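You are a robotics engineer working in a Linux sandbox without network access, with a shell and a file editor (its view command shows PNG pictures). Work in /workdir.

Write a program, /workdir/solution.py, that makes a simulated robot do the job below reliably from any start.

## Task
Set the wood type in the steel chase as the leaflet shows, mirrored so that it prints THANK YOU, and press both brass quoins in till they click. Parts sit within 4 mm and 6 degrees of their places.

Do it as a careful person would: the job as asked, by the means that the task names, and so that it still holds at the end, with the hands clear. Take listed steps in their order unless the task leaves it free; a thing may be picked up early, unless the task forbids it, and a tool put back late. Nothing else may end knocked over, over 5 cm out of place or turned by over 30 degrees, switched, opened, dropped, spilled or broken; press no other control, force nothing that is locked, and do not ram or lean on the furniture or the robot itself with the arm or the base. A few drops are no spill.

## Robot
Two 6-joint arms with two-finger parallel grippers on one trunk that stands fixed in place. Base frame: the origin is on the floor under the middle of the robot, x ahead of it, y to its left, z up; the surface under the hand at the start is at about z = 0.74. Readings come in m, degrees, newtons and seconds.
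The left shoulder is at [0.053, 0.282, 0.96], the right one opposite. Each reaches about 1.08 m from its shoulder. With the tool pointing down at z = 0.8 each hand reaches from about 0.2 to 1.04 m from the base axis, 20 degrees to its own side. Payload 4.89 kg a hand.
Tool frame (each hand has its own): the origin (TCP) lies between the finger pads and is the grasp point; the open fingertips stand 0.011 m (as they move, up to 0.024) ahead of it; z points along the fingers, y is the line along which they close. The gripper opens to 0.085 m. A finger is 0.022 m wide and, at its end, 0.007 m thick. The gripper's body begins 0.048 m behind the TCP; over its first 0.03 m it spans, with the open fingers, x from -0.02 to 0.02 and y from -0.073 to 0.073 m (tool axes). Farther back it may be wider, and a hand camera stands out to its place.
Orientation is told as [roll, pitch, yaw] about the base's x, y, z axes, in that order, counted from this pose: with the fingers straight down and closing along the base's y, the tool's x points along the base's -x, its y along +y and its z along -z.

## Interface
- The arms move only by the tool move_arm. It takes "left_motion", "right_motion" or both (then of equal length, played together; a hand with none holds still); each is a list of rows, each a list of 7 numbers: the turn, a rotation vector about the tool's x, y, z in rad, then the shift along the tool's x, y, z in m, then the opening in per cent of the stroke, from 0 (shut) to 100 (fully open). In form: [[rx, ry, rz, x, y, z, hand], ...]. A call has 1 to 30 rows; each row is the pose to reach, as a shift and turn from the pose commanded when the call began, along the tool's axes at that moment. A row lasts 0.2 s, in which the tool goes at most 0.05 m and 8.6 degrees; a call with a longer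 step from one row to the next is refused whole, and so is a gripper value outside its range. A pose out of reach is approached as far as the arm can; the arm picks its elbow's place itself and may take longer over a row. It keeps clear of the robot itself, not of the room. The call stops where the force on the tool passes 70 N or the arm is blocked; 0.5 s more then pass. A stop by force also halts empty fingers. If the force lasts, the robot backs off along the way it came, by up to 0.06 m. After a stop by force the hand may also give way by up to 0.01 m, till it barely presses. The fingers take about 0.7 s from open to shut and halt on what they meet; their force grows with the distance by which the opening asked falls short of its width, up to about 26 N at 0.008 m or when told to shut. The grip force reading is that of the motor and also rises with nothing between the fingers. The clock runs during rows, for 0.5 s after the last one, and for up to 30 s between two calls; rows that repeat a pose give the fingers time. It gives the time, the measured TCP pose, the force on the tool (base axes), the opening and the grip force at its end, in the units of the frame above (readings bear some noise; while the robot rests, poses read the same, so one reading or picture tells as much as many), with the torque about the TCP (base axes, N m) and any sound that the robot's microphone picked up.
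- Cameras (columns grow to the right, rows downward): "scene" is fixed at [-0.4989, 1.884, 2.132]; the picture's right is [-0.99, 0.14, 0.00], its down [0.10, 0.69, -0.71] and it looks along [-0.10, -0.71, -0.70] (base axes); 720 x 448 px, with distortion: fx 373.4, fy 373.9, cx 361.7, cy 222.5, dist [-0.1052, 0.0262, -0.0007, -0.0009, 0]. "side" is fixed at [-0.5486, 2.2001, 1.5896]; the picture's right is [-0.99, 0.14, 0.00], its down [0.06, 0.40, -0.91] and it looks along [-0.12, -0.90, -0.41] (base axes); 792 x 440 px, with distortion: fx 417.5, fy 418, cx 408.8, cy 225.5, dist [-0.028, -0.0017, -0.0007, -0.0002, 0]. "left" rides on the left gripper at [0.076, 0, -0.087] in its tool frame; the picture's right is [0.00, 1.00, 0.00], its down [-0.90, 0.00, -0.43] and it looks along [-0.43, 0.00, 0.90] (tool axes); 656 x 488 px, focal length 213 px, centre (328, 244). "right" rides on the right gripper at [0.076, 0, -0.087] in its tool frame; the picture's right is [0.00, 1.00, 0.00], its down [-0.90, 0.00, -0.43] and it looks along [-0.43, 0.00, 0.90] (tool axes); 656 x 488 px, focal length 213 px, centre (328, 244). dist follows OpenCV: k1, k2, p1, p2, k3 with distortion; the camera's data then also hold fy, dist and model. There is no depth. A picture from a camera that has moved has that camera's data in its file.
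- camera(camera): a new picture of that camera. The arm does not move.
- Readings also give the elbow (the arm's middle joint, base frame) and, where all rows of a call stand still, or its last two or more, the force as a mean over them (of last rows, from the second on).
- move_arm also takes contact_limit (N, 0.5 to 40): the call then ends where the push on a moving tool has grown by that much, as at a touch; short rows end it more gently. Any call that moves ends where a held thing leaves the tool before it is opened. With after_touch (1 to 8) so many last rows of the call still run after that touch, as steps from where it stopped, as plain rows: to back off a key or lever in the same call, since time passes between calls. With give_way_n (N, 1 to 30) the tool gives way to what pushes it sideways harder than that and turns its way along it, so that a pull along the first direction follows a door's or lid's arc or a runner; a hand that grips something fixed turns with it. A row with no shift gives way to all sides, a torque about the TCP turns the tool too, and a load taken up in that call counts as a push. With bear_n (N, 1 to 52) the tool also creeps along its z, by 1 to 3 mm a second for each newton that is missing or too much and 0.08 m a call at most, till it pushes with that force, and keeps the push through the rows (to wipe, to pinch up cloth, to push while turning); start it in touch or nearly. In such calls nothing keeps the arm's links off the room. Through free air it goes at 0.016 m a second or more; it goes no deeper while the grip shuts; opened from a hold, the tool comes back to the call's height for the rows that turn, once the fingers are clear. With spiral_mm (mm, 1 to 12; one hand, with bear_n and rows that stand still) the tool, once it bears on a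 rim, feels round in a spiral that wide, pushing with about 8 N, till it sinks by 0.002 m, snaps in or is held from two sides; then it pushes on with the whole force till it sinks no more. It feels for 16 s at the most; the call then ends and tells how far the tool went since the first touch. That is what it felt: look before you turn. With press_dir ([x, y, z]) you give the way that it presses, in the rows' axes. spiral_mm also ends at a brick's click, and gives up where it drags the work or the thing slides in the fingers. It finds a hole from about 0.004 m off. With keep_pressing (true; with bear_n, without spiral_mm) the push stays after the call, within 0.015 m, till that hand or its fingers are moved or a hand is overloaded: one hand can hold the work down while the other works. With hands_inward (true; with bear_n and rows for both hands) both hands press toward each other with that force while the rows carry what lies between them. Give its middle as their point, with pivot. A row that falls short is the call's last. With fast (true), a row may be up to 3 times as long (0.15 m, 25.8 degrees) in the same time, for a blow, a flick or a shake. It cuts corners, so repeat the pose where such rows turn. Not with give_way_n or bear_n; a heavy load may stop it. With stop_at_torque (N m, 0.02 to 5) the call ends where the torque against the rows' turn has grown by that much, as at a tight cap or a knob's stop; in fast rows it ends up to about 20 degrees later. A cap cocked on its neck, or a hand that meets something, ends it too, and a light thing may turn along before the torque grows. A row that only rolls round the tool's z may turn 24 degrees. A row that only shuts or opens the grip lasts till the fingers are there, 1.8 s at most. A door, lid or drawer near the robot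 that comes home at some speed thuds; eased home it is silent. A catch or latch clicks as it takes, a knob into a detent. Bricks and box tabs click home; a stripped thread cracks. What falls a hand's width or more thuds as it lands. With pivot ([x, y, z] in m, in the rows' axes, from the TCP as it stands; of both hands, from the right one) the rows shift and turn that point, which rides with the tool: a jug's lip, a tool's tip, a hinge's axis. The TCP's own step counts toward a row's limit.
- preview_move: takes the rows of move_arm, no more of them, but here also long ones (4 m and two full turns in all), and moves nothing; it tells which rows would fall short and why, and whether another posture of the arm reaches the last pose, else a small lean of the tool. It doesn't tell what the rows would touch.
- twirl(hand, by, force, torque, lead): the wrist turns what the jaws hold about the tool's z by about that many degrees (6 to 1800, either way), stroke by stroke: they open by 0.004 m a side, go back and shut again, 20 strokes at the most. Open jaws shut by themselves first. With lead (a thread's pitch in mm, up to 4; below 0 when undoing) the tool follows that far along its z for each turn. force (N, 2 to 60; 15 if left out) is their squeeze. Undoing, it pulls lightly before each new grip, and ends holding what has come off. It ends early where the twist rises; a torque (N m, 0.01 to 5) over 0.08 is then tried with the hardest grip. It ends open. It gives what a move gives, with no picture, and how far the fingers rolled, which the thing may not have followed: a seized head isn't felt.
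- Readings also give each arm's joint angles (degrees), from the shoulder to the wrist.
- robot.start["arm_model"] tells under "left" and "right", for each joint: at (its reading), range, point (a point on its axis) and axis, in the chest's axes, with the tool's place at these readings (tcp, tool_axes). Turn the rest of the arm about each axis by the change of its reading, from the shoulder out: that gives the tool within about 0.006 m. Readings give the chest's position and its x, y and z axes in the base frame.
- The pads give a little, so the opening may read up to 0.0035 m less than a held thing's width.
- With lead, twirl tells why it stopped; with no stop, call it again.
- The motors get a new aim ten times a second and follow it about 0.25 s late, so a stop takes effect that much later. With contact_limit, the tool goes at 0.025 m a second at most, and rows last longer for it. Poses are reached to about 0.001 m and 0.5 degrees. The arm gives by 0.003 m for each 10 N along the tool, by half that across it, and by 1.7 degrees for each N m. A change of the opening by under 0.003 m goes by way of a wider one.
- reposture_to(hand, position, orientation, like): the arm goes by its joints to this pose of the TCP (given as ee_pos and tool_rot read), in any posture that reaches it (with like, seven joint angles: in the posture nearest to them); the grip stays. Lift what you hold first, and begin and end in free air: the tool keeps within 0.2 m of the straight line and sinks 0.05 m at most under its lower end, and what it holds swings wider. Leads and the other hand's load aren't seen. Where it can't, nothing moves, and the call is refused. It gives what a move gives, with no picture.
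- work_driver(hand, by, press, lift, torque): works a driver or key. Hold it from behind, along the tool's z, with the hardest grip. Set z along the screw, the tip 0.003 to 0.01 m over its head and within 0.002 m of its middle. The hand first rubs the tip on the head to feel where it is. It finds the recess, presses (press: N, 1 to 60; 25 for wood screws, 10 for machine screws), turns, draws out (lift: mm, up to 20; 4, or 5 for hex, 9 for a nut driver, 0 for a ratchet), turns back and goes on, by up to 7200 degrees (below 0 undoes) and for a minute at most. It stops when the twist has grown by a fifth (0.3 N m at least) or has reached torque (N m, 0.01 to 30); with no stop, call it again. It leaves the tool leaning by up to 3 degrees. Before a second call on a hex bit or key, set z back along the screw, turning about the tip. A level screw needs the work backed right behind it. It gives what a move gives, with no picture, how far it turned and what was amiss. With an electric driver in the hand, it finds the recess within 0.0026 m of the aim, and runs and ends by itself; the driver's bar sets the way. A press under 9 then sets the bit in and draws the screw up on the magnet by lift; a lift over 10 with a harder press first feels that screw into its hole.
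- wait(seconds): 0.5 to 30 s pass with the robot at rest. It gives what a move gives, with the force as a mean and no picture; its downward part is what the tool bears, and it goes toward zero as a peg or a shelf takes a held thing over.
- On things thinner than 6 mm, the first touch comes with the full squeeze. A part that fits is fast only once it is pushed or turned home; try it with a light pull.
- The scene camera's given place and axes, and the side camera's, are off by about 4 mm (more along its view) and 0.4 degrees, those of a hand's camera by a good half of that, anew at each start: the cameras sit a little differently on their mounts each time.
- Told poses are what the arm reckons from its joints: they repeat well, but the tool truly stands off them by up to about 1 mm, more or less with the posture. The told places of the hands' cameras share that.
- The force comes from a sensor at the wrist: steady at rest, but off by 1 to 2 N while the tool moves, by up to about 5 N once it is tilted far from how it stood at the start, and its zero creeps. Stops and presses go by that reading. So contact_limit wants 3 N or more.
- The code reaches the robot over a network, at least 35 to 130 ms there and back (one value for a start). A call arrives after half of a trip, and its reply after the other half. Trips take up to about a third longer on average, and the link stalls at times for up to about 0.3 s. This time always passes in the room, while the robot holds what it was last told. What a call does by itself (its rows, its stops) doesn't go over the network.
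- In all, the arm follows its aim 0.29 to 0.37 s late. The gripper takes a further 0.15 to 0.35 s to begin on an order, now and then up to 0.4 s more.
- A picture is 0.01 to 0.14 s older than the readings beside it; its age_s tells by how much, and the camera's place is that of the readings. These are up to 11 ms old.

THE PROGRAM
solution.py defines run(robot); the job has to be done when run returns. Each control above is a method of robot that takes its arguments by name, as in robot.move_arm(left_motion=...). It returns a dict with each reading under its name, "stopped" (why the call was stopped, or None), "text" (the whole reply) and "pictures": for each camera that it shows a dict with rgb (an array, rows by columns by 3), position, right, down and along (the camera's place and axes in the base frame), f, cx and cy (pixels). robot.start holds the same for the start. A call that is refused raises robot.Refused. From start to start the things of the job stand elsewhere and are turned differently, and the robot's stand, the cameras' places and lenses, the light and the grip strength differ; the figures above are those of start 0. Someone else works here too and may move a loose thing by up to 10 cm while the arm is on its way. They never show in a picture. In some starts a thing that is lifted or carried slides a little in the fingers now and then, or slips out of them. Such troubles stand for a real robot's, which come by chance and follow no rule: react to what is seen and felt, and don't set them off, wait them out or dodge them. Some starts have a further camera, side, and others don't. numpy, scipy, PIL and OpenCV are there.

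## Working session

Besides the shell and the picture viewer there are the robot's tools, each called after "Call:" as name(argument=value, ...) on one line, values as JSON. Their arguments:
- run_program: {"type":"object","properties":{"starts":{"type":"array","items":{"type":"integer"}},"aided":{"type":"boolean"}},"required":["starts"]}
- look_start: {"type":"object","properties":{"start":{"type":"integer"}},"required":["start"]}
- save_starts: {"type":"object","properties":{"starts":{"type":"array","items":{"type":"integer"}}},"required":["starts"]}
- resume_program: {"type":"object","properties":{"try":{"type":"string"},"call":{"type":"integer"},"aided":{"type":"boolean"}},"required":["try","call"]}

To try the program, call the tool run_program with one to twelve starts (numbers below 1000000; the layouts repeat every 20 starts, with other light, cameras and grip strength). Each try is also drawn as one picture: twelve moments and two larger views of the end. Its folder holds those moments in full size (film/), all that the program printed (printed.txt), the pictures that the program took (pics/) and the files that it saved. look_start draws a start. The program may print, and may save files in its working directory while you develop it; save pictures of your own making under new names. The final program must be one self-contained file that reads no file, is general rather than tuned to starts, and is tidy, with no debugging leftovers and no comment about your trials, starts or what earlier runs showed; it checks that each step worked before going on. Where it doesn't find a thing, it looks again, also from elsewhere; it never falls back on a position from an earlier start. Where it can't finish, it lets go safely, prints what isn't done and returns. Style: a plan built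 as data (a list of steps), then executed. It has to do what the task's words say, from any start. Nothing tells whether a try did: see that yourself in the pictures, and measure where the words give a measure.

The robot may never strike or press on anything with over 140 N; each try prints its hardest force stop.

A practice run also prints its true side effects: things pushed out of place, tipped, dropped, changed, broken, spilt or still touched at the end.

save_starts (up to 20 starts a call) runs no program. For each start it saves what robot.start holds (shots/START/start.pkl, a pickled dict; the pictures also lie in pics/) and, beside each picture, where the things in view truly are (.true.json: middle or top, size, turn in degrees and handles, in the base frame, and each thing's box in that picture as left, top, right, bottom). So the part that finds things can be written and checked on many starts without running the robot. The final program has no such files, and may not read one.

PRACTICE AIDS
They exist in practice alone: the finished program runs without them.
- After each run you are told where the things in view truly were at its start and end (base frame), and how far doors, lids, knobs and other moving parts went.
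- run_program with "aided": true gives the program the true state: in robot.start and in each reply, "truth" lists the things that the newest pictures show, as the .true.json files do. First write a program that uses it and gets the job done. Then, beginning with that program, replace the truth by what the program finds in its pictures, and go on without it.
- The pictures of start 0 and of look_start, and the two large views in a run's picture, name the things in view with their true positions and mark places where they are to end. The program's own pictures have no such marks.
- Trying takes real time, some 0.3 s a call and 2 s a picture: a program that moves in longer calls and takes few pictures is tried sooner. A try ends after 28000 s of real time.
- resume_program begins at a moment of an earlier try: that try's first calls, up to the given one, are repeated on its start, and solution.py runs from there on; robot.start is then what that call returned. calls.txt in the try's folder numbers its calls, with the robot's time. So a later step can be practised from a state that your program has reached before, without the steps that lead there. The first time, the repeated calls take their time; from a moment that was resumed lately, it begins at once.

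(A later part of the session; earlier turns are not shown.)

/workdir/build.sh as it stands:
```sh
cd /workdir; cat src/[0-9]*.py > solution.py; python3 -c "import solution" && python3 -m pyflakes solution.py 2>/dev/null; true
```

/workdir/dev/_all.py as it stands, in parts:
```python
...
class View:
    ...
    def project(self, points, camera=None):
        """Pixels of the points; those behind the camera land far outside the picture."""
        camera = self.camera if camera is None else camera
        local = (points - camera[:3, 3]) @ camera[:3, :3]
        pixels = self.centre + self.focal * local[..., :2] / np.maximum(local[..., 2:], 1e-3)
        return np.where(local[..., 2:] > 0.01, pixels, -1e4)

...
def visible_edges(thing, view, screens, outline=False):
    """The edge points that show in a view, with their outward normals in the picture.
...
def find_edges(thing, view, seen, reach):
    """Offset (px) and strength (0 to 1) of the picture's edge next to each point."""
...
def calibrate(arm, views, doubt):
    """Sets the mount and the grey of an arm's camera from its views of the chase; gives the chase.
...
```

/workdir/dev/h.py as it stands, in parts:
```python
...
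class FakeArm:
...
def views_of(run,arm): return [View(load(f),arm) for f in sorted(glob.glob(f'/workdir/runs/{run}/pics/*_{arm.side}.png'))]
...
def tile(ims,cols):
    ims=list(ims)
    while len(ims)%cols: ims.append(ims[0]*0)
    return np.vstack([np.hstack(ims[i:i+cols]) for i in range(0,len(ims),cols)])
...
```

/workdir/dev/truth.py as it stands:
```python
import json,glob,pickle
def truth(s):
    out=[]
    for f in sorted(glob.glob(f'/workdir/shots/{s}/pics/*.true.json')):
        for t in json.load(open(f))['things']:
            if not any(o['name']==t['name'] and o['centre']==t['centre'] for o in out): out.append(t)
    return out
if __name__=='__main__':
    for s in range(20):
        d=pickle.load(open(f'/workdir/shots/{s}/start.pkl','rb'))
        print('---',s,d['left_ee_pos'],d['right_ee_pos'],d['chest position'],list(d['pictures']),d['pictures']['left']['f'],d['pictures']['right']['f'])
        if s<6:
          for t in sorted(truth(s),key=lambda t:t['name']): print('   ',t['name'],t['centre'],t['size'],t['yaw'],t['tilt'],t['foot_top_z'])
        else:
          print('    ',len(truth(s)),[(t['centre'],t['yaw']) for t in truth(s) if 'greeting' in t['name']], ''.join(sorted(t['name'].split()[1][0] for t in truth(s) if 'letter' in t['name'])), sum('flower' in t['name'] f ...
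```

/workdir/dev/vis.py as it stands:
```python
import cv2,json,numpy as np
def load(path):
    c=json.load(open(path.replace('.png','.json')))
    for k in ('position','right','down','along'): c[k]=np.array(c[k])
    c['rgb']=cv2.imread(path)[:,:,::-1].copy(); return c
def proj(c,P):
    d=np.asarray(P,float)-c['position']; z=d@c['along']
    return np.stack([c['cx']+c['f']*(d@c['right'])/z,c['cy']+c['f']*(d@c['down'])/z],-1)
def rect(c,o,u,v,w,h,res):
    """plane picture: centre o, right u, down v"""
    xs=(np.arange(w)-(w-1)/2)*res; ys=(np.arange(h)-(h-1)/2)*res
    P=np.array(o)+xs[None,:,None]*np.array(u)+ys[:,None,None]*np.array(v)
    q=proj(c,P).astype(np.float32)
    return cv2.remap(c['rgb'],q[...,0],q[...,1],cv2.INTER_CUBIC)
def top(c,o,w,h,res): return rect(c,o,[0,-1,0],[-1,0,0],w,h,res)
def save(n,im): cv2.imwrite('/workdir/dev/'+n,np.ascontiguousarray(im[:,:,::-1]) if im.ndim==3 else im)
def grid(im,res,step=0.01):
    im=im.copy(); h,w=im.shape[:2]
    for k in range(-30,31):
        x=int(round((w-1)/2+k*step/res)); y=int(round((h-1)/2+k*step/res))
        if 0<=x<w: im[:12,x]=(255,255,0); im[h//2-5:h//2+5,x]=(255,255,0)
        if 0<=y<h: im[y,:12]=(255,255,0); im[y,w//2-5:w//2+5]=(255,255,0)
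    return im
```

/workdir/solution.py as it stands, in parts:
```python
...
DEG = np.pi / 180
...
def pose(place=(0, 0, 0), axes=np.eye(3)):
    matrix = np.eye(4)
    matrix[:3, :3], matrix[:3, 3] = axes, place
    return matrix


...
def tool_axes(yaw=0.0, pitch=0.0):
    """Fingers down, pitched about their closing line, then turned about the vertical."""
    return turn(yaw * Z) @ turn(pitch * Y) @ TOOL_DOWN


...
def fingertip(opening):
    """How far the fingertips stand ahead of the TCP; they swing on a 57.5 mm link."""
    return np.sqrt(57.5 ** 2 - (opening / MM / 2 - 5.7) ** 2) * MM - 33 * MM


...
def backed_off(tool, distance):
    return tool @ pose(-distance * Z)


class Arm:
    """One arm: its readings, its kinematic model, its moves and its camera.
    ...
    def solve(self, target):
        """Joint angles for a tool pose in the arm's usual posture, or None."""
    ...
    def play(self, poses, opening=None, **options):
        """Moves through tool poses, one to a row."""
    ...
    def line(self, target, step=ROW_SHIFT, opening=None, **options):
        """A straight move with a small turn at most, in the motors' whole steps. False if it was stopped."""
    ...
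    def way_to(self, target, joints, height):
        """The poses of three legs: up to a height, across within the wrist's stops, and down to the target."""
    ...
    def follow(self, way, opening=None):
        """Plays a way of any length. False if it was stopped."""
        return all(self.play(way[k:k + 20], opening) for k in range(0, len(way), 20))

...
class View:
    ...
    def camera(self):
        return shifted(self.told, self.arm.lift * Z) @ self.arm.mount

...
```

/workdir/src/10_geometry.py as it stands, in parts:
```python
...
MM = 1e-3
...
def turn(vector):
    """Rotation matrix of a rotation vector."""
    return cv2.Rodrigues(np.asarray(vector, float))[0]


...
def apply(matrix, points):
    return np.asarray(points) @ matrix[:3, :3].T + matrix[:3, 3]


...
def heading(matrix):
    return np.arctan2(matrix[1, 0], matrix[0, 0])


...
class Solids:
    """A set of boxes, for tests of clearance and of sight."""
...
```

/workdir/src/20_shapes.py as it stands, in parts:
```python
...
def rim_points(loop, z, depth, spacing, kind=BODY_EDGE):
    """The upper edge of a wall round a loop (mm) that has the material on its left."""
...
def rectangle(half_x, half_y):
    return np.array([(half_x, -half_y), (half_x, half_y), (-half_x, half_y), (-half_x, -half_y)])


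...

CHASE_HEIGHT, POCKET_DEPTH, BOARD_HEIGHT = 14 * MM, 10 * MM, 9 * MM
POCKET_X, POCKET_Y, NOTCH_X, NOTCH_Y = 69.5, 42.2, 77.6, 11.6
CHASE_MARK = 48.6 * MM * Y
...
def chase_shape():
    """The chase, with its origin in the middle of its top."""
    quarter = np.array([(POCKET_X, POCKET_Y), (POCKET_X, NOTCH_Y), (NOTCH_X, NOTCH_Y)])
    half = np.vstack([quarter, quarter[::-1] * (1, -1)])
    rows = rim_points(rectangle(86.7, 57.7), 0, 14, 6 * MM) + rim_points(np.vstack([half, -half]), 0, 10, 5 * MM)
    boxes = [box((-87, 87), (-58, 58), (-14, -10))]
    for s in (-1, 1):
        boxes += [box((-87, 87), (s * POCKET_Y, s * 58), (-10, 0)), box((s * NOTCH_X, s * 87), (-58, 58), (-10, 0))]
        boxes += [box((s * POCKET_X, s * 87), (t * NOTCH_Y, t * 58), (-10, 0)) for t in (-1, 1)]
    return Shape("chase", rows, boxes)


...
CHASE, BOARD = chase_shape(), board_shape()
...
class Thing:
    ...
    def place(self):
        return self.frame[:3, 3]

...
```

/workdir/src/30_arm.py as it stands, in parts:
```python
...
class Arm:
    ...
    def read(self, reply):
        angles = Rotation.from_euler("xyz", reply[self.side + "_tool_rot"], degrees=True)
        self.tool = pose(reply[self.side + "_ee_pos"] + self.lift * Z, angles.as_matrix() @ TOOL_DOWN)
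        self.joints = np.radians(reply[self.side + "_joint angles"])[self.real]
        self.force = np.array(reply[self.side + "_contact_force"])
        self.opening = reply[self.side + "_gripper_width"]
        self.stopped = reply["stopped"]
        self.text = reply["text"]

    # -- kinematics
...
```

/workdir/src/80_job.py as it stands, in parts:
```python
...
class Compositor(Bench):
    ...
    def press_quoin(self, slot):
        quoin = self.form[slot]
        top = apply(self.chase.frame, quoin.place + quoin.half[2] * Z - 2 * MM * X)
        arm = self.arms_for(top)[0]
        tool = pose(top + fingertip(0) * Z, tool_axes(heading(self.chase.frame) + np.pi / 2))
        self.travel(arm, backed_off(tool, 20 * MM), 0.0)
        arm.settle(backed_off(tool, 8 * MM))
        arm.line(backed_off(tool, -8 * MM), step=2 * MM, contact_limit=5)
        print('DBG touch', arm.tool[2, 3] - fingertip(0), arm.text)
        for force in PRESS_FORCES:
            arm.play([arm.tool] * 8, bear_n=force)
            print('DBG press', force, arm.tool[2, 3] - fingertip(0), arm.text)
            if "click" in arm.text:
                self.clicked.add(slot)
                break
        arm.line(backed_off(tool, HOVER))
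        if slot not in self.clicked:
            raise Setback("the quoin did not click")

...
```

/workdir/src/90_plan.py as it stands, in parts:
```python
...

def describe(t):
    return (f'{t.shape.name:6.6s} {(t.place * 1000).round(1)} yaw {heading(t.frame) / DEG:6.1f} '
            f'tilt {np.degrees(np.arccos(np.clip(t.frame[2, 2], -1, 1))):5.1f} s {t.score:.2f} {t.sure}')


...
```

```bash
cd /workdir; grep -v '^left\|^right\|^chest' runs/008_start7/printed.txt | cut -c1-260; grep -n 'contact_force' runs/008_start7/printed.txt | head -4; ls runs/008_start7/pics | tail -20 | tr '\n' ' '
```

```text
DBG STEP find the chase
DBG floor left -0.0006832192447006058 t: 37.8
DBG floor right -0.0006832192447006058 t: 84.5
DBG STEP find the parts
DBG found H      [ 650.8 -225.5  758.9] yaw   83.2 tilt   0.0 s 0.86 False
DBG found T      [ 625.9 -167.6  758.9] yaw  -23.9 tilt   0.0 s 0.88 True
DBG found A      [632.1 208.7 759. ] yaw -176.3 tilt   0.0 s 0.82 True
DBG found N      [624.  157.8 759. ] yaw  -19.0 tilt   0.0 s 0.81 True
DBG found Y      [716.1  59.6 758.9] yaw   92.2 tilt   0.0 s 0.86 True
DBG found E      [ 658.8 -275.6  758.9] yaw   85.8 tilt   0.0 s 0.86 True
DBG found L      [579.  174.5 758.9] yaw  -85.1 tilt   0.0 s 0.81 True
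DBG found flower [ 453.8 -252.1  758.9] yaw  -88.9 tilt   0.0 s 0.89 True
DBG found U      [ 413.5 -166.6  747.9] yaw   97.2 tilt   8.2 s 0.73 False
DBG found O      [381.6 -68.8 750. ] yaw  -27.6 tilt   0.0 s 0.84 False
DBG found K      [ 3.680e+02 -3.000e-01  7.499e+02] yaw  -95.4 tilt   0.0 s 0.84 True
DBG found flower [ 352.1 -264.3  750. ] yaw   54.0 tilt   0.0 s 0.93 False
DBG found quoin  [718.9 144.6 759.5] yaw -150.1 tilt   0.0 s 0.70 False
DBG found quoin  [478.   58.8 759.4] yaw   96.3 tilt   0.0 s 0.70 False
DBG STEP lay the spacing bar
DBG plan bar    [697.  -45.5 757.9] yaw   92.9 tilt   0.0 s 0.86 True left [[-1.0, 0.0, -0.0, 0.0], [0.0, 1.0, -0.0, 0.0], [0.0, 0.0, -1.0, 0.02], [0.0, 0.0, 0.0, 1.0]] 0.0340000129094567 None
DBG pick bar    [697.6 -44.9 758. ] yaw   93.0 tilt   0.0 s 0.93 True [0.6 0.5 0.1]
DBG closed 0.022 0.0220000129094567 [ 0.1 -0.4 -0.9] [-0.6  0.2  0.4]
DBG held 0.022 0.81 [-1.06 -0.18  0.25] [-0.01  0.37  0.01]
DBG chase chase  [538.9 -50.5 762.4] yaw  -90.0 tilt   0.0 s 0.82 False
DBG bar at [[1.0, 0.0046, -0.0006, -0.0002], [-0.0046, 1.0, -0.0001, -0.0], [0.0006, 0.0001, 1.0, 0.0124], [0.0, 0.0, 0.0, 1.0]]
DBG bar foot -0.0080546613538612 t: 148.0
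stopped in row 8 (left hand): the force on the tool changed by as much as was asked; the commanded pose now lies on the row's line, as far along as the tool got
DBG chase chase  [539.2 -50.6 762.4] yaw  -89.8 tilt   0.0 s 0.80 False
DBG form bar    [-0.1  0.1  1. ] yaw    0.0 tilt   0.4 s 0.86 True [-0.1  0.1  2. ]
lay the spacing bar: the bar does not stand in its slot
DBG plan bar    [540.  -50.4 763.8] yaw   90.2 tilt   5.0 s 0.88 True left [[-1.0, 0.0, -0.0, 0.0], [0.0, 1.0, -0.0, 0.0], [0.0, 0.0, -1.0, 0.02], [0.0, 0.0, 0.0, 1.0]] 0.03400002323457926 None
DBG pick bar    [539.4 -50.2 762. ] yaw   90.2 tilt   0.0 s 0.93 True [-0.5  0.2 -1.7]
DBG closed 0.022 0.022000023234579266 [-0.3  0.6  0.5] [-0.1  0.3  0.3]
DBG held 0.022 0.85 [-1.41 -0.68 -0.72] [-0.01  0.42  0.11]
DBG chase chase  [538.7 -50.5 762.6] yaw  -90.0 tilt   0.0 s 0.86 False
DBG bar at [[1.0, -0.003, 0.0004, -0.0001], [0.003, 1.0, -0.0001, -0.0002], [-0.0004, 0.0001, 1.0, 0.0116], [0.0, 0.0, 0.0, 1.0]]
DBG bar foot -0.008728674919426698 t: 181.7
stopped in row 8 (left hand): the force on the tool changed by as much as was asked; the commanded pose now lies on the row's line, as far along as the tool got
DBG chase chase  [539.2 -50.6 762.4] yaw  -89.9 tilt   0.0 s 0.81 False
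DBG form bar    [-0.2 -0.1  1.5] yaw    0.1 tilt   1.4 s 0.94 True [-0.2 -0.1  2.5]
lay the spacing bar: the bar does not stand in its slot
5:left_contact_force: [-1.0, 0.3, 3.2]
14:right_contact_force: [0.2, -0.1, -0.3]
27:left_contact_force: [0.1, -0.1, -0.2]
36:right_contact_force: [-0.8, -0.7, 5.2]
097_left.json 097_left.png 099_left.json 099_left.png 108_left.json 108_left.png 113_left.json 113_left.png 116_left.json 116_left.png 119_left.json 119_left.png 122_left.json 122_left.png 132_left.json 132_left.png 139_left.json 139_left.png 141_left.json 141_left.png 
```

```bash
cd /workdir/dev; python3 - <<'E'
from h import *
A=FakeArm('left'); V=views_of('008_start7',A)
fs=sorted(glob.glob('/workdir/runs/008_start7/pics/*_left.png')); print([f[-12:-9] for f in fs])
ims=[cv2.resize(v.rgb[60:400,100:560].astype(np.uint8),None,fx=2,fy=2,interpolation=cv2.INTER_CUBIC) for v in V[-8:-4]]
save('m.png',tile(ims,2))
E
```

```text
['000', '003', '006', '008', '010', '012', '015', '017', '019', '022', '026', '083', '085', '088', '090', '092', '094', '097', '099', '108', '113', '116', '119', '122', '132', '139', '141']
```

View /workdir/dev/m.png

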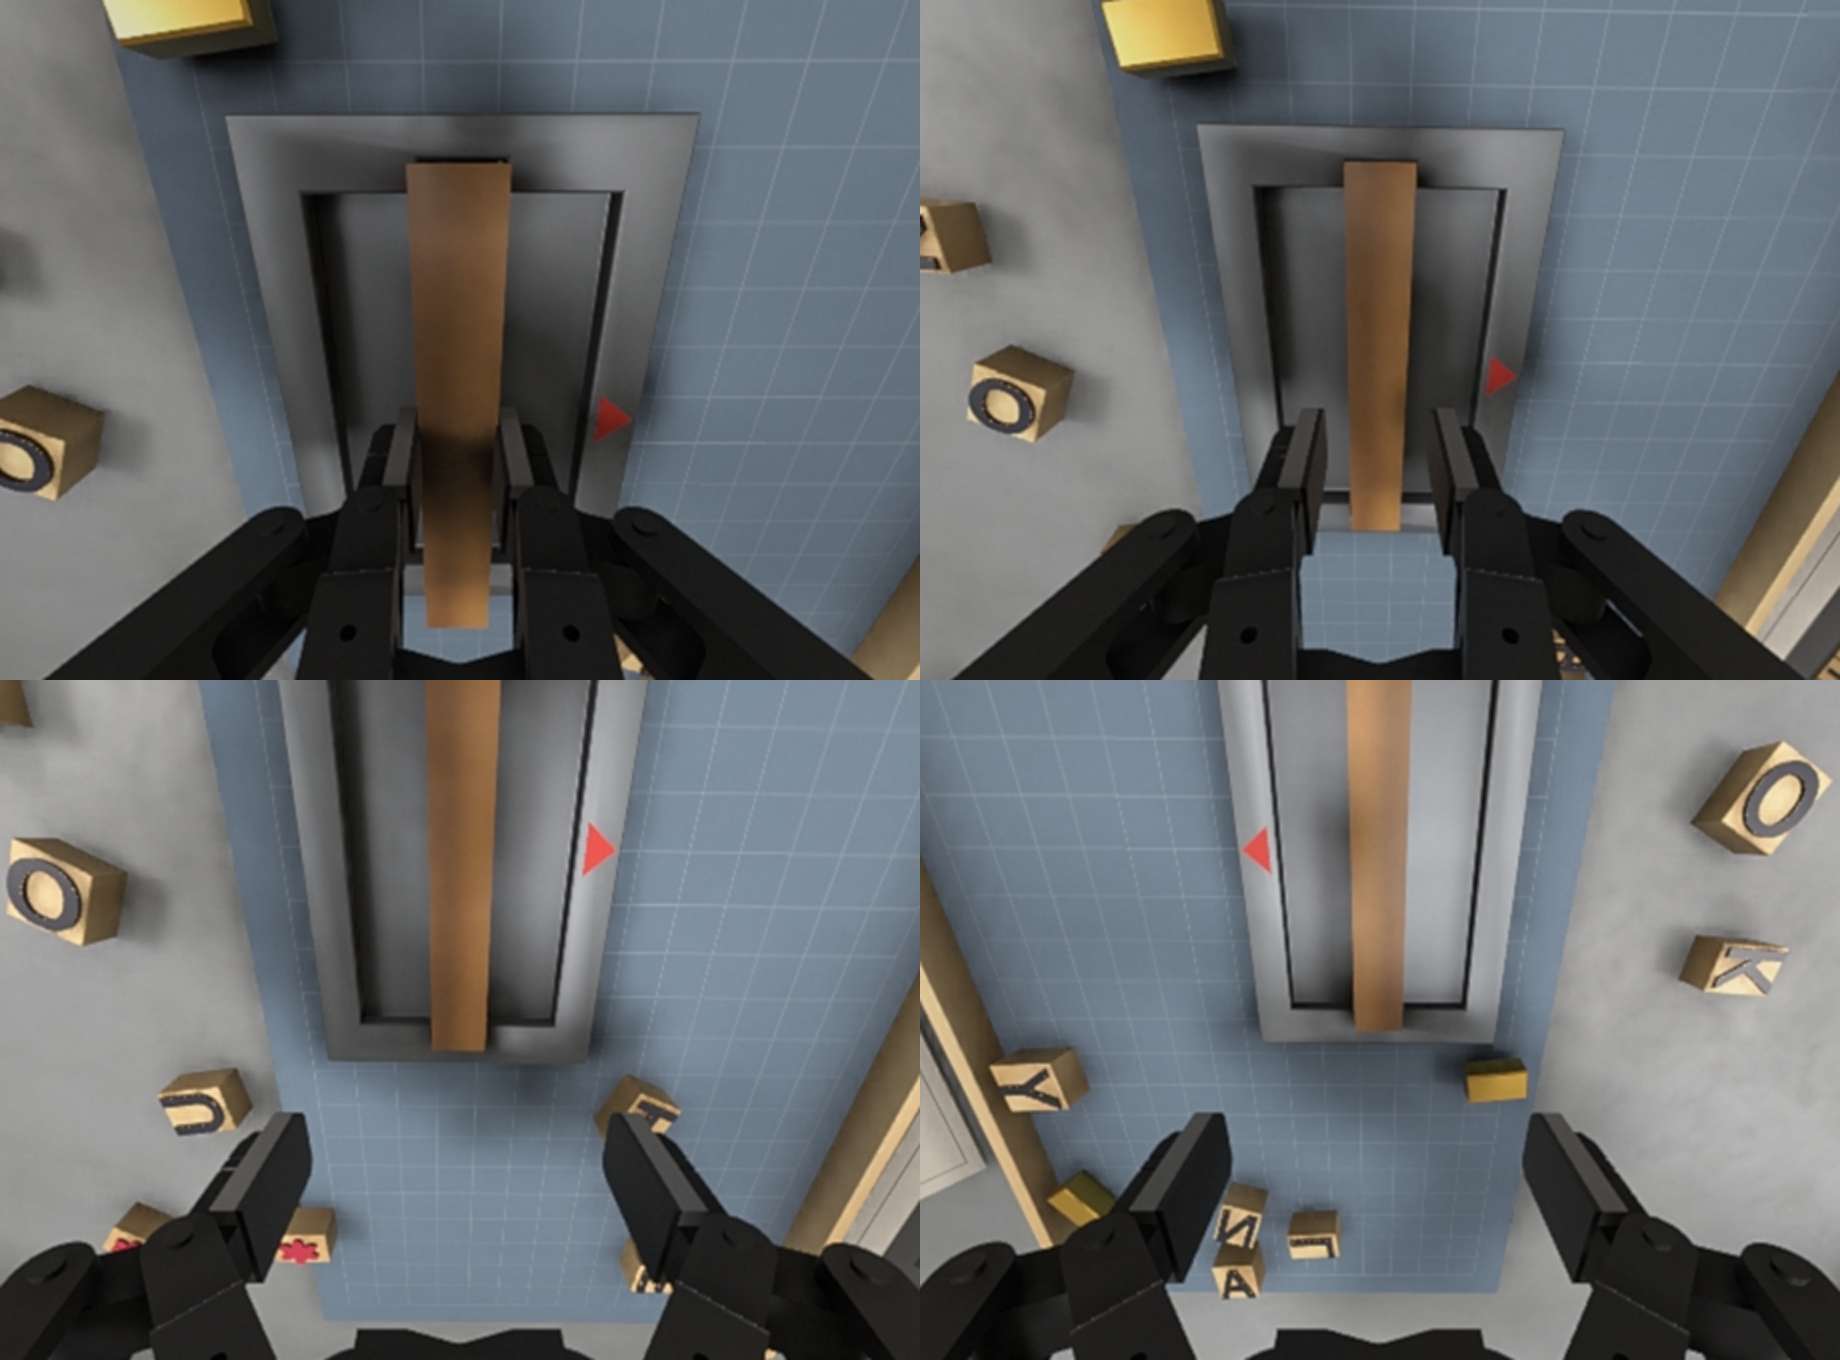

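```bash
cd /workdir; tail -3 runs/008_start7/calls.txt | cut -c1-200; cat src/[1-3]*.py > solution.py; cat >> solution.py <<'E'
def run(robot):
    for side in ('left','right'):
        A=Arm(robot,side)
        def go(T,op=None):
            A.follow(sum(A.way_to(T,A.solve(T),0.84),[]),op)
        for name,x,y,z in (('table',0.42,-0.05,0.74),('board',0.63,-0.05,0.749),('rim',0.539+0.056,-0.08,0.763),('floor',0.539+0.0266,-0.05,0.753),('bar',0.539,-0.05,0.772),('Y',0.716,0.06,0.772),('quoin',0.478,0.059,0.77)):
            T=pose([x,y,z+fingertip(0)],tool_axes(-90*DEG))
            go(backed_off(T,0.02),0.0); A.line(backed_off(T,0.006)); r=[]
            for f in (3,8):
                A.play([A.tool]*12,bear_n=f); r+=[round((A.tool[2,3]-fingertip(0))*1000,1),A.force[2]]
            print(side,name,r,A.opening)
            A.line(backed_off(T,0.05))
        go(pose([0.45,A.sign*0.38,1.05],tool_axes()))
    for t in robot.camera(camera='scene').get('truth',[]): print(t['name'],t['centre'],t['foot_top_z'])
E
```

```text
115 185.0 s camera
116 186.8 s move_arm
117 186.9 s camera
```

Call:
resume_program(try="runs/008_start7", call=117, aided=true)

```text
start 7: the program ran to its end; ended at 341 s after 73 calls; force stops 0; side effects: none; picture: runs/009_start7/film.png
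truly, at the start (base frame, m): spacing bar middle [0.697, -0.045, 0.758], turned -87.0 degrees; letter t block middle [0.626, -0.167, 0.761], turned -24.0 degrees; letter h block middle [0.651, -0.225, 0.761], turned 84.0 degrees; letter a block middle [0.632, 0.209, 0.761], turned -177.0 degrees; letter n block middle [0.624, 0.158, 0.761], turned -19.0 degrees; letter k block middle [0.368, 0.0, 0.752], turned -94.0 degrees; flower type block middle [0.352, -0.264, 0.752], turned -126.0 degrees; letter y block middle [0.716, 0.06, 0.761], turned 93.0 degrees; letter o block middle [0.382, -0.068, 0.752], turned 153.0 degrees; letter u block middle [0.414, -0.167, 0.752], turned 99.0 degrees; flower type block middle [0.454, -0.251, 0.761], turned -89.0 degrees; brass quoin middle [0.478, 0.059, 0.759], turned -83.0 degrees; brass quoin middle [0.719, 0.145, 0.759], turned 31.0 degrees; letter l block middle [0.579, 0.175, 0.761], turned -85.0 degrees; letter e block middle [0.659, -0.275, 0.761], turned 86.0 degrees; steel chase middle [0.539, -0.05, 0.756], turned -90.0 degrees
truly, at the end (base frame, m): spacing bar middle [0.539, -0.05, 0.763], turned -90.0 degrees; letter t block middle [0.626, -0.167, 0.761], turned -24.0 degrees; letter h block middle [0.651, -0.225, 0.761], turned 84.0 degrees; letter a block middle [0.632, 0.209, 0.761], turned -177.0 degrees; letter n block middle [0.624, 0.158, 0.761], turned -19.0 degrees; letter k block middle [0.368, 0.0, 0.752], turned -94.0 degrees; flower type block middle [0.352, -0.264, 0.752], turned -126.0 degrees; letter y block middle [0.717, 0.06, 0.761], turned 93.0 degrees; letter o block middle [0.382, -0.068, 0.752], turned 153.0 degrees; letter u block middle [0.414, -0.167, 0.752], turned 99.0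 degrees; flower type block middle [0.454, -0.251, 0.761], turned -89.0 degrees; brass quoin middle [0.478, 0.059, 0.759], turned -83.0 degrees; brass quoin middle [0.719, 0.145, 0.759], turned 31.0 degrees; letter e block middle [0.659, -0.275, 0.761], turned 86.0 degrees; letter l block middle [0.579, 0.175, 0.761], turned -85.0 degrees
left table [np.float64(739.8), np.float64(3.3), np.float64(739.7), np.float64(8.4)] 0.0
left board [np.float64(749.0), np.float64(3.4), np.float64(748.9), np.float64(7.2)] 0.0
left rim [np.float64(763.7), np.float64(3.0), np.float64(763.7), np.float64(7.5)] 0.0
left floor [np.float64(753.7), np.float64(3.0), np.float64(753.7), np.float64(9.8)] 0.0
left bar [np.float64(771.7), np.float64(3.3), np.float64(771.6), np.float64(7.9)] 0.0
left Y [np.float64(771.7), np.float64(4.6), np.float64(771.6), np.float64(7.1)] 0.0
left quoin [np.float64(769.6), np.float64(3.6), np.float64(769.5), np.float64(8.4)] 0.0
right table [np.float64(739.7), np.float64(2.9), np.float64(739.7), np.float64(8.5)] 0.0
right board [np.float64(748.5), np.float64(3.0), np.float64(748.5), np.float64(7.1)] 0.0
right rim [np.float64(763.8), np.float64(2.9), np.float64(763.7), np.float64(9.7)] 0.0
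right floor [np.float64(753.6), np.float64(2.3), np.float64(753.6), np.float64(7.1)] 0.0
right bar [np.float64(771.6), np.float64(2.7), np.float64(771.6), np.float64(7.7)] 0.0
right Y [np.float64(771.9), np.float64(3.0), np.float64(771.8), np.float64(7.9)] 0.0
right quoin [np.float64(769.5), np.float64(2.4), np.float64(769.5), np.float64(7.3)] 0.0
spacing bar [0.539, -0.05, 0.763] [0.754, 0.772]
letter t block [0.626, -0.167, 0.761] [0.749, 0.772]
letter h block [0.651, -0.225, 0.761] [0.749, 0.772]
letter a block [0.632, 0.209, 0.761] [0.749, 0.772]
letter n block [0.624, 0.158, 0.761] [0.749, 0.772]
letter k block [0.368, 0.0, 0.752] [0.74, 0.763]
flower type block [0.352, -0.264, 0.752] [0.74, 0.763]
letter y block [0.717, 0.06, 0.761] [0.749, 0.772]
letter o block [0.382, -0.068, 0.752] [0.74, 0.763]
letter u block [0.414, -0.167, 0.752] [0.74, 0.763]
flower type block [0.454, -0.251, 0.761] [0.749, 0.772]
brass quoin [0.478, 0.059, 0.759] [0.749, 0.77]
brass quoin [0.719, 0.145, 0.759] [0.749, 0.77]
letter e block [0.659, -0.275, 0.761] [0.749, 0.772]
letter l block [0.579, 0.175, 0.761] [0.749, 0.772]
```

```bash
cd /workdir; sed -i 's/CHASE_HEIGHT, POCKET_DEPTH, BOARD_HEIGHT = 14 \* MM/CHASE_HEIGHT, POCKET_DEPTH, BOARD_HEIGHT = 15 * MM/; s/(-58, 58), (-14, -10))/(-58, 58), (-15, -10))/; s/rectangle(86.7, 57.7), 0, 14,/rectangle(86.7, 57.7), 0, 15,/' src/20_shapes.py; grep -n "CHASE_HEIGHT\|rim_points(rect" src/20_shapes.py; cd dev; cat > t_dims.py <<'E'
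from h import *
# joint solve: per (run,arm) mount + chase xy,yaw ; shared dims & edge heights, with told z of the chase top pinned to 763.75
sets=[]
for run,sl in [(f'006_start{s}',slice(4,13)) for s in (1,2,6,9,13,17,18,4)]+[('008_start7',slice(2,11))]:
    for side in ('left','right'):
        A=FakeArm(side); V=views_of(run,A)[sl]; c=calibrate(A,V,0.02)
        S=[]
        for v in V:
            seen=visible_edges(c,v,Solids(v.gripper))
            if len(seen.index)<20: continue
            o,st=find_edges(c,v,seen,1.5); S.append((v,seen,seen.pixels+o[:,None]*seen.normals,st))
        sets.append((A,c,S)); print(run,side,c.place*1000)
P=CHASE.edges.points*1000
outer=(np.abs(P[:,0])>86)|(np.abs(P[:,1])>57)
alongx=np.abs(CHASE.edges.tangents[:,0])>0.5
def pts(d):
    Q=P.copy()
    Q[outer&~alongx,0]+=np.sign(P[outer&~alongx,0])*d[0]; Q[outer&alongx,1]+=np.sign(P[outer&alongx,1])*d[1]
    Q[~outer&~alongx,0]+=np.sign(P[~outer&~alongx,0])*d[2]; Q[~outer&alongx,1]+=np.sign(P[~outer&alongx,1])*d[3]
    Q[outer,2]+=d[4]; Q[~outer,2]+=d[5]; return Q/1000
def res(x):
    Q=pts(x[:6]*1000); out=[]
    for k,(A,c,S) in enumerate(sets):
        y=x[6+9*k:15+9*k]; m=A.mount@pose(y[:3],turn(y[3:6])); fr=pose([c.place[0]+y[6],c.place[1]+y[7],0.76375],turn((heading(c.frame)+y[8])*Z))
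        for v,seen,px,st in S: out.append(st*((v.project(apply(fr,Q[seen.index]),v.told@m)-px)*seen.normals).sum(1))
    return np.concatenate(out)
r=least_squares(res,np.zeros(6+9*len(sets)),x_scale=MM,loss='cauchy',f_scale=0.7,max_nfev=15)
print(r.x[:6]*1000,np.median(np.abs(r.fun)))
E
python3 t_dims.py
```

```text
116:CHASE_HEIGHT, POCKET_DEPTH, BOARD_HEIGHT = 15 * MM, 10 * MM, 9 * MM
121:CHASE_Z = BOARD_Z + CHASE_HEIGHT
129:    rows = rim_points(rectangle(86.7, 57.7), 0, 15, 6 * MM) + rim_points(np.vstack([half, -half]), 0, 10, 5 * MM)
139:    rows = rim_points(rectangle(300, 150), 0, 9, 12 * MM)
006_start1 left [538.9   -0.11 761.95]
006_start1 right [538.59  -0.49 762.53]
006_start2 left [538.16  -0.31 762.16]
006_start2 right [537.68  -0.46 761.72]
006_start6 left [539.55   0.06 763.11]
006_start6 right [539.95  -0.51 763.19]
006_start9 left [539.16   0.78 762.56]
006_start9 right [539.82   0.78 761.46]
006_start13 left [538.64  49.51 761.81]
006_start13 right [539.28  49.27 762.96]
006_start17 left [539.87  -0.55 762.32]
006_start17 right [539.83   0.12 762.5 ]
006_start18 left [539.14   1.07 763.71]
006_start18 right [539.17   1.76 761.51]
006_start4 left [539.18  -0.76 763.14]
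006_start4 right [539.97   0.   761.91]
008_start7 left [539.39 -50.1  763.04]
008_start7 right [538.72 -50.52 762.53]
[-0.06 -0.17 -0.16 -0.12 -1.   -1.3 ] 0.296222373495878
```

```bash
cd /workdir; python3 - <<'E'
p='src/20_shapes.py'; s=open(p).read()
s=s.replace('''    rows = rim_points(rectangle(86.7, 57.7), 0, 15, 6 * MM) + rim_points(np.vstack([half, -half]), 0, 10, 5 * MM)
''','''    rows = rim_points(rectangle(86.6, 57.5), -1, 14, 6 * MM) + rim_points(np.vstack([half, -half]), -1.2, 9, 5 * MM)
''')
s=s.replace('"""The chase, with its origin in the middle of its top."""','"""The chase, with its origin in the middle of its top. Its bevelled edges show a little lower."""')
s=s.replace("POCKET_X, POCKET_Y, NOTCH_X, NOTCH_Y = 69.5, 42.2, 77.6, 11.6","POCKET_X, POCKET_Y, NOTCH_X, NOTCH_Y = 69.4, 42.1, 77.5, 11.5")
open(p,'w').write(s)
p='src/30_arm.py'; s=open(p).read()
s=s.replace('''        self.text = reply["text"]
''','''        self.text = " | ".join(l for l in reply["text"].split("\\n") if not l.startswith(("left", "right", "chest")))
        self.keys = [k for k in reply if not k.startswith(("left", "right", "chest"))]
''')
open(p,'w').write(s)
p='src/80_job.py'; s=open(p).read()
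s=s.replace("print('DBG press', force, arm.tool[2, 3] - fingertip(0), arm.text)","print('DBG press', force, arm.tool[2, 3] - fingertip(0), arm.text, arm.force, arm.keys)")
open(p,'w').write(s)
p='src/90_plan.py'; s=open(p).read()
s=s.replace("def describe(t):","np.set_printoptions(suppress=True, precision=3)\n\n\ndef describe(t):")
open(p,'w').write(s)
E
sh build.sh
```

```text
(no output)
```

Call:
run_program(starts=[7,0,4])

```text
start 7: the program ran to its end; ended at 682 s after 408 calls; force stops 0; side effects: none; picture: runs/010_start7/film.png
truly, at the start (base frame, m): spacing bar middle [0.697, -0.045, 0.758], turned -87.0 degrees; letter t block middle [0.626, -0.167, 0.761], turned -24.0 degrees; letter h block middle [0.651, -0.225, 0.761], turned 84.0 degrees; letter a block middle [0.632, 0.209, 0.761], turned -177.0 degrees; letter n block middle [0.624, 0.158, 0.761], turned -19.0 degrees; letter k block middle [0.368, 0.0, 0.752], turned -94.0 degrees; flower type block middle [0.352, -0.264, 0.752], turned -126.0 degrees; letter y block middle [0.716, 0.06, 0.761], turned 93.0 degrees; letter o block middle [0.382, -0.068, 0.752], turned 153.0 degrees; letter u block middle [0.414, -0.167, 0.752], turned 99.0 degrees; flower type block middle [0.454, -0.251, 0.761], turned -89.0 degrees; brass quoin middle [0.478, 0.059, 0.759], turned -83.0 degrees; brass quoin middle [0.719, 0.145, 0.759], turned 31.0 degrees; letter l block middle [0.579, 0.175, 0.761], turned -85.0 degrees; letter e block middle [0.659, -0.275, 0.761], turned 86.0 degrees; steel chase middle [0.539, -0.05, 0.756], turned -90.0 degrees
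truly, at the end (base frame, m): spacing bar middle [0.539, -0.05, 0.763], turned 90.0 degrees; letter t block middle [0.565, -0.108, 0.766], turned -90.0 degrees; letter h block middle [0.565, -0.084, 0.766], turned -90.0 degrees; letter a block middle [0.565, -0.059, 0.766], turned -90.0 degrees; letter n block middle [0.565, -0.033, 0.766], turned -90.0 degrees; letter k block middle [0.565, -0.009, 0.766], turned -91.0 degrees; flower type block middle [0.349, -0.26, 0.752], turned -135.0 degrees; letter y block middle [0.716, 0.06, 0.761], turned 93.0 degrees; letter o block middle [0.382, -0.068, 0.752], turned 153.0 degrees; letter u block middle [0.414, -0.167, 0.752], turned 99.0 degrees; flower type block middle [0.454, -0.251, 0.761], turned -89.0 degrees; brass quoin middle [0.478, 0.059, 0.759], turned -83.0 degrees; brass quoin middle [0.719, 0.145, 0.759], turned 31.0 degrees; steel chase middle [0.539, -0.05, 0.756], turned -90.0 degrees; letter e block middle [0.659, -0.275, 0.761], turned 86.0 degrees; greeting work board middle [0.599, -0.05, 0.755], turned -90.0 degrees
9999952234673 [[0.707, -0.707, 0.0, 0.349], [0.707, 0.707, 0.0, -0.26], [0.0, 0.0, 1.0, 0.75], [0.0, 0.0, 0.0, 1.0]]
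DBG pick flower [ 350.1 -260.2  750. ] yaw   45.2 tilt   0.0 s 0.91 True [-0.1 -0.1 -0.1]
DBG closed 0.03 0.02999999952234673 [-0.6  0.3  0.1] [ 1.5 -2.8  0.1]
DBG found flower [ 349.1 -261.1  750.1] yaw -135.1 tilt   0.0 s 0.90 True
DBG plan flower [ 349.1 -261.1  750.1] yaw -135.1 tilt   0.0 s 0.90 True right [[0.819, 0.0, 0.574, -0.012], [0.0, -1.0, 0.0, 0.0], [0.574, 0.0, -0.819, 0.017], [0.0, 0.0, 0.0, 1.0]] 0.04200001723552421 [[-0.707, 0.707, 0.0, 0.349], [-0.707, -0.707, 0.0, -0.26], [0.0, 0.0, 1.0, 0.75], [0.0, 0.0, 0.0, 1.0]]
DBG pick flower [ 349.  -260.9  750. ] yaw -135.1 tilt   0.0 s 0.92 True [-0.   0.2 -0.1]
DBG closed 0.03 0.030000017235524215 [ 0.1 -0.9 -0.6] [ 1.3 -2.9  0.2]
DBG found flower [ 349.4 -260.7  750.1] yaw -135.2 tilt   0.0 s 0.90 True
DBG plan flower [ 349.4 -260.7  750.1] yaw -135.2 tilt   0.0 s 0.90 True right [[0.819, 0.0, 0.574, -0.012], [0.0, -1.0, 0.0, 0.0], [0.574, 0.0, -0.819, 0.017], [0.0, 0.0, 0.0, 1.0]] 0.04200000356551006 [[-0.707, 0.707, 0.0, 0.349], [-0.707, -0.707, 0.0, -0.26], [0.0, 0.0, 1.0, 0.75], [0.0, 0.0, 0.0, 1.0]]
DBG pick flower [ 349.3 -260.6  750. ] yaw -135.4 tilt   0.0 s 0.94 True [-0.1  0.1 -0.1]
DBG closed 0.03 0.030000003565510067 [-0.7 -0.  -0.1] [ 1.3 -2.8 -0.1]
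DBG found flower [ 350.1 -260.4  750.1] yaw -134.8 tilt   0.0 s 0.92 True
DBG plan flower [ 350.1 -260.4  750.1] yaw -134.8 tilt   0.0 s 0.92 True right [[0.819, 0.0, 0.574, -0.012], [0.0, -1.0, 0.0, 0.0], [0.574, 0.0, -0.819, 0.017], [0.0, 0.0, 0.0, 1.0]] 0.041999992792995336 [[-0.707, 0.707, 0.0, 0.349], [-0.707, -0.707, 0.0, -0.26], [0.0, 0.0, 1.0, 0.75], [0.0, 0.0, 0.0, 1.0]]
DBG pick flower [ 350.1 -260.3  750. ] yaw -135.1 tilt   0.0 s 0.93 True [-0.   0.1 -0.1]
DBG closed 0.03 0.029999992792995332 [-0.3 -0.3  1.2] [ 1.3 -2.7  0.8]
DBG found flower [ 348.9 -260.9  750. ] yaw -135.4 tilt   0.0 s 0.91 True
DBG plan flower [ 348.9 -260.9  750. ] yaw -135.4 tilt   0.0 s 0.91 True right [[0.819, 0.0, 0.574, -0.015], [0.0, -1.0, 0.0, 0.0], [0.574, 0.0, -0.819, 0.022], [0.0, 0.0, 0.0, 1.0]] 0.04200000248349553 [[-0.707, 0.707, 0.0, 0.349], [-0.707, -0.707, 0.0, -0.26], [0.0, 0.0, 1.0, 0.75], [0.0, 0.0, 0.0, 1.0]]
DBG pick flower [ 348.9 -260.7  750. ] yaw -135.1 tilt   0.0 s 0.93 True [-0.   0.1 -0. ]
DBG closed 0.03 0.030000002483495533 [-0.4 -0.4  0.2] [ 0.9 -3.5  0.8]
set the flower: the flower will not stand upright

start 0: the program ran to its end; ended at 323 s after 229 calls; force stops 0; side effects: none; picture: runs/010_start0/film.png
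truly, at the start (base frame, m): spacing bar middle [0.704, -0.001, 0.758], turned 103.0 degrees; letter t block middle [0.62, -0.225, 0.761], turned -5.0 degrees; letter h block middle [0.434, -0.056, 0.752], turned 8.0 degrees; letter a block middle [0.526, 0.249, 0.761], turned 50.0 degrees; letter n block middle [0.574, -0.183, 0.761], turned -50.0 degrees; letter k block middle [0.41, -0.151, 0.752], turned -115.0 degrees; flower type block middle [0.341, 0.019, 0.752], turned 91.0 degrees; letter y block middle [0.635, 0.068, 0.761], turned 116.0 degrees; letter o block middle [0.673, 0.247, 0.761], turned 122.0 degrees; letter u block middle [0.719, 0.118, 0.761], turned 124.0 degrees; brass quoin middle [0.54, 0.084, 0.759], turned 92.0 degrees; brass quoin middle [0.565, -0.334, 0.759], turned 76.0 degrees; letter l block middle [0.579, 0.175, 0.761], turned -85.0 degrees; letter e block middle [0.659, -0.275, 0.761], turned 86.0 degrees; greeting leaflet middle [0.879, -0.099, 0.873], turned -88.0 degrees; greeting work board middle [0.599, -0.05, 0.755], turned -90.0 degrees
truly, at the end (base frame, m): spacing bar middle [0.539, -0.05, 0.763], turned -90.0 degrees; letter t block middle [0.565, -0.108, 0.766], turned -90.0 degrees; letter h block middle [0.565, -0.084, 0.766], turned -90.0 degrees; letter a block middle [0.565, -0.058, 0.766], turned -90.0 degrees; letter n block middle [0.565, -0.032, 0.766], turned -90.0 degrees; letter k block middle [0.565, -0.007, 0.766], turned -90.0 degrees; flower type block middle [0.341, 0.019, 0.752], turned 91.0 degrees; letter y block middle [0.635, 0.068, 0.761], turned 116.0 degrees; letter o block middle [0.673, 0.247, 0.761], turned 122.0 degrees; letter u block middle [0.719, 0.118, 0.761], turned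 124.0 degrees; flower type block middle [0.398, -0.357, 0.752], turned 83.0 degrees; brass quoin middle [0.54, 0.084, 0.759], turned 92.0 degrees; brass quoin middle [0.565, -0.334, 0.759], turned 76.0 degrees; steel chase middle [0.539, -0.05, 0.756], turned -90.0 degrees; greeting work board middle [0.599, -0.05, 0.755], turned -90.0 degrees; letter l block middle [0.579, 0.175, 0.761], turned -85.0 degrees
] yaw  -49.9 tilt   0.0 s 0.85 True right [[-1.0, 0.0, -0.0, -0.001], [0.0, 1.0, -0.0, 0.0], [0.0, 0.0, -1.0, 0.027], [0.0, 0.0, 0.0, 1.0]] 0.04199999225261525 None
DBG pick N      [ 575.2 -183.1  759. ] yaw  -50.1 tilt   0.0 s 0.84 True [-0.2  0.6  0.1]
DBG closed 0.03 0.029999992252615248 [-0.7  0.4  0.2] [ 0.2 -0.3  0.3]
DBG held 0.03 0.76 [ 0.59  0.64 -0.92] [ 0.   -2.1   0.02]
DBG chase chase  [540.5 -49.6 764.1] yaw  -90.0 tilt   0.0 s 0.86 False
DBG lowered [-20.9  26.1   6. ] -4.0 -3.8 None [-0.8 -0.2 -0.3]
DBG slid [-17.3  25.8   6.3] -0.0171 [-0.3  0.1 -0.1]
DBG chase chase  [540.4 -49.9 764. ] yaw  -89.9 tilt   0.0 s 0.90 False
DBG form bar    [ 0.3 -1.  -2. ] yaw   -0.2 tilt   3.2 s 0.91 True [ 0.3 -1.  -1. ]
DBG form T      [57.6 25.4  0.4] yaw    0.8 tilt   3.0 s 0.91 True [-0.5 -1.2  0.4]
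DBG form H      [34.3 25.5 -0.3] yaw   -0.1 tilt   2.5 s 0.87 True [ 0.1 -1.1 -0.3]
DBG form A      [ 9.6 25.5  1.1] yaw   -0.5 tilt   8.0 s 0.85 True [ 1.4 -1.1  1.1]
DBG form N      [-17.6  25.6   0.3] yaw    0.1 tilt   1.8 s 0.85 True [-0.5 -1.   0.3]
DBG STEP set the K
DBG plan K      [ 411.4 -152.3  750. ] yaw -114.9 tilt   0.0 s 0.81 True right [[-1.0, 0.0, -0.0, -0.002], [0.0, 1.0, -0.0, 0.0], [0.0, 0.0, -1.0, 0.027], [0.0, 0.0, 0.0, 1.0]] 0.042000002276891366 None
DBG pick K      [ 411.6 -151.2  750. ] yaw -115.9 tilt   0.0 s 0.85 True [ 0.2  1.2 -0. ]
DBG closed 0.03 0.03000000227689137 [-0.2  0.4 -0.5] [-0.1 -0.2  0.7]
DBG held 0.03 0.69 [-0.66  0.35 -0.77] [-0.03 -1.35  0.02]
DBG chase chase  [540.2 -49.3 764. ] yaw  -90.0 tilt   0.0 s 0.86 False
DBG lowered [-43.1  26.4   6.7] -3.3 -3.3 None [0.2 0.  0. ]
DBG slid [-41.2  26.4   6.6] -0.0407 [-1.8  1.1  0. ]
DBG chase chase  [540.5 -49.8 763.9] yaw  -90.0 tilt   0.0 s 0.87 False
DBG form bar    [ 0.4 -0.8 -1.7] yaw   -0.1 tilt   2.4 s 0.93 True [ 0.4 -0.8 -0.7]
DBG form T      [58.2 25.6 -0.2] yaw    0.0 tilt   3.2 s 0.91 True [ 0.1 -1.  -0.2]
DBG form H      [33.2 25.3  0.8] yaw    0.3 tilt   1.6 s 0.81 True [-0.9 -1.3  0.8]
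DBG form N      [-16.9  25.9   0.3] yaw   -0.2 tilt   4.7 s 0.90 True [ 0.2 -0.7  0.3]
DBG form K      [-40.   25.6   0.5] yaw   -0.4 tilt  11.8 s 0.80 True [ 0.7 -1.   0.5]
DBG found K      [566.2 -11.9 764.3] yaw  -90.3 tilt  21.0 s 0.81 False
DBG found A      [566.3 -61.6 763. ] yaw  -90.9 tilt  15.4 s 0.85 False
set the K: the K does not stand in its slot
DBG found K      [565.5  -7.7 764.1] yaw  -89.7 tilt   0.0 s 0.80 True
set the K: the fingers find no room at the K

start 4: the program ran to its end; ended at 388 s after 253 calls; force stops 0; side effects: none; picture: runs/010_start4/film.png
truly, at the start (base frame, m): spacing bar middle [0.697, 0.005, 0.758], turned -87.0 degrees; letter t block middle [0.451, -0.203, 0.761], turned 2.0 degrees; letter h block middle [0.621, -0.338, 0.752], turned 41.0 degrees; letter a block middle [0.628, -0.01, 0.761], turned 95.0 degrees; letter n block middle [0.725, -0.099, 0.761], turned -96.0 degrees; letter k block middle [0.706, 0.187, 0.761], turned 177.0 degrees; flower type block middle [0.383, -0.259, 0.752], turned 36.0 degrees; letter y block middle [0.583, 0.276, 0.761], turned -142.0 degrees; letter o block middle [0.43, 0.056, 0.752], turned 12.0 degrees; letter u block middle [0.612, -0.285, 0.761], turned 0.0 degrees; flower type block middle [0.718, -0.156, 0.761], turned 49.0 degrees; brass quoin middle [0.56, -0.267, 0.759], turned -57.0 degrees; brass quoin middle [0.654, -0.175, 0.759], turned -81.0 degrees; letter l block middle [0.579, 0.225, 0.761], turned -85.0 degrees; greeting work board middle [0.599, 0.0, 0.755], turned -90.0 degrees; steel chase middle [0.539, 0.0, 0.756], turned -90.0 degrees
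truly, at the end (base frame, m): spacing bar middle [0.539, 0.0, 0.763], turned 90.0 degrees; letter t block middle [0.565, -0.058, 0.766], turned -90.0 degrees; letter h block middle [0.565, -0.034, 0.766], turned -90.0 degrees; letter a block middle [0.565, -0.008, 0.766], turned -90.0 degrees; letter n block middle [0.565, 0.017, 0.766], turned -90.0 degrees; letter k block middle [0.565, 0.04, 0.766], turned -90.0 degrees; flower type block middle [0.383, -0.259, 0.752], turned 36.0 degrees; letter y block middle [0.583, 0.276, 0.761], turned -142.0 degrees; letter o block middle [0.43, 0.056, 0.752], turned 12.0 degrees; letter u block middle [0.612, -0.285, 0.761], turned 0.0 degrees; flower type block middle [0.718, -0.156, 0.761], turned 49.0 degrees; brass quoin middle [0.56, -0.267, 0.759], turned -57.0 degrees; brass quoin middle [0.654, -0.175, 0.759], turned -81.0 degrees; steel chase middle [0.539, 0.0, 0.756], turned -90.0 degrees; greeting work board middle [0.599, 0.0, 0.755], turned -90.0 degrees; letter l block middle [0.579, 0.225, 0.761], turned -85.0 degrees
ilt   0.0 s 0.85 True [0.2 0.  0. ]
DBG closed 0.03 0.03000001368259796 [-0.5  0.1 -0.2] [0.2 0.2 0.3]
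DBG held 0.03 0.75 [-0.4   1.19 -0.26] [-0.   -0.79  0.03]
DBG chase chase  [540.2  -0.1 764.3] yaw  -90.0 tilt   0.0 s 0.88 False
DBG lowered [-19.1  25.9   6.1] -3.9 -4.0 None [ 0.3  0.6 -0.3]
DBG slid [-16.8  26.3   6.3] -0.0171 [ 0.   0.7 -0.4]
DBG chase chase  [540.   -0.  764.4] yaw  -90.0 tilt   0.0 s 0.90 False
DBG form bar    [ 0.4 -0.2 -1.7] yaw    0.0 tilt   0.8 s 0.84 True [ 0.4 -0.2 -0.7]
DBG form T      [57.9 26.2 -0.1] yaw   -0.6 tilt   2.9 s 0.91 True [-0.2 -0.4 -0.1]
DBG form H      [35.1 25.8 -1.1] yaw   -0.4 tilt   2.0 s 0.89 True [ 0.9 -0.8 -1.1]
DBG form A      [ 8.7 26.2  0.1] yaw   -0.7 tilt   4.1 s 0.84 True [ 0.5 -0.4  0.1]
DBG form N      [-17.6  25.8   0.3] yaw   -1.2 tilt   3.0 s 0.78 True [-0.5 -0.8  0.3]
DBG STEP set the K
DBG plan K      [706.8 186.3 759. ] yaw  176.5 tilt   0.0 s 0.86 True left [[1.0, -0.0, -0.0, -0.002], [0.0, -1.0, -0.0, 0.0], [0.0, -0.0, -1.0, 0.027], [0.0, 0.0, 0.0, 1.0]] 0.04200000137701924 None
DBG pick K      [706.5 186.3 759. ] yaw  176.6 tilt   0.0 s 0.87 True [-0.3 -0.  -0. ]
DBG closed 0.03 0.030000001377019237 [-0.3 -0.3 -0.2] [ 1.6 -0.7 -1. ]
DBG held 0.03 0.75 [-0.67 -0.33  0.25] [-0.    1.51  0.01]
DBG chase chase  [538.9  -0.5 764.5] yaw  -90.0 tilt   0.0 s 0.94 False
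DBG lowered [-42.9  26.    5.6] -4.4 -4.5 None [ 2.  -0.4  0.1]
DBG slid [-41.1  25.9   5.5] -0.0407 [ 2.5  1.1 -0.4]
DBG chase chase  [539.2  -0.7 764.6] yaw  -90.1 tilt   0.0 s 0.94 False
DBG form bar    [ 0.  -0.1 -0.7] yaw    0.2 tilt   1.6 s 0.92 True [ 0.  -0.1  0.3]
DBG form T      [57.6 26.1 -0.7] yaw   -0.7 tilt   2.8 s 0.87 True [-0.5 -0.5 -0.7]
DBG form H      [34.8 25.9 -0.8] yaw   -0.3 tilt   1.7 s 0.85 True [ 0.6 -0.7 -0.8]
DBG form A      [ 6.8 26.1  0.6] yaw   -0.2 tilt   8.3 s 0.86 True [-1.4 -0.5  0.6]
DBG form N      [-17.   26.8   2.5] yaw   -0.0 tilt   3.1 s 0.70 True [0.1 0.2 2.5]
DBG form K      [-41.7  26.9  -1.4] yaw   -0.3 tilt   6.0 s 0.86 True [-1.   0.3 -1.4]
DBG found N      [566.2  15.3 763. ] yaw   89.7 tilt   5.7 s 0.81 False
DBG found unread [565.1  36.7 781.4] yaw    0.5 tilt   0.0 s 0.79 False
DBG found A      [565.4  -7.3 765.6] yaw  -90.2 tilt   9.5 s 0.86 False
DBG found K      [566.4  41.3 763.7] yaw  -90.8 tilt  10.0 s 0.92 False
set the K: the K does not stand in its slot
DBG found K      [565.7  39.6 764. ] yaw  -90.7 tilt   0.0 s 0.80 True
set the K: the fingers find no room at the K
```

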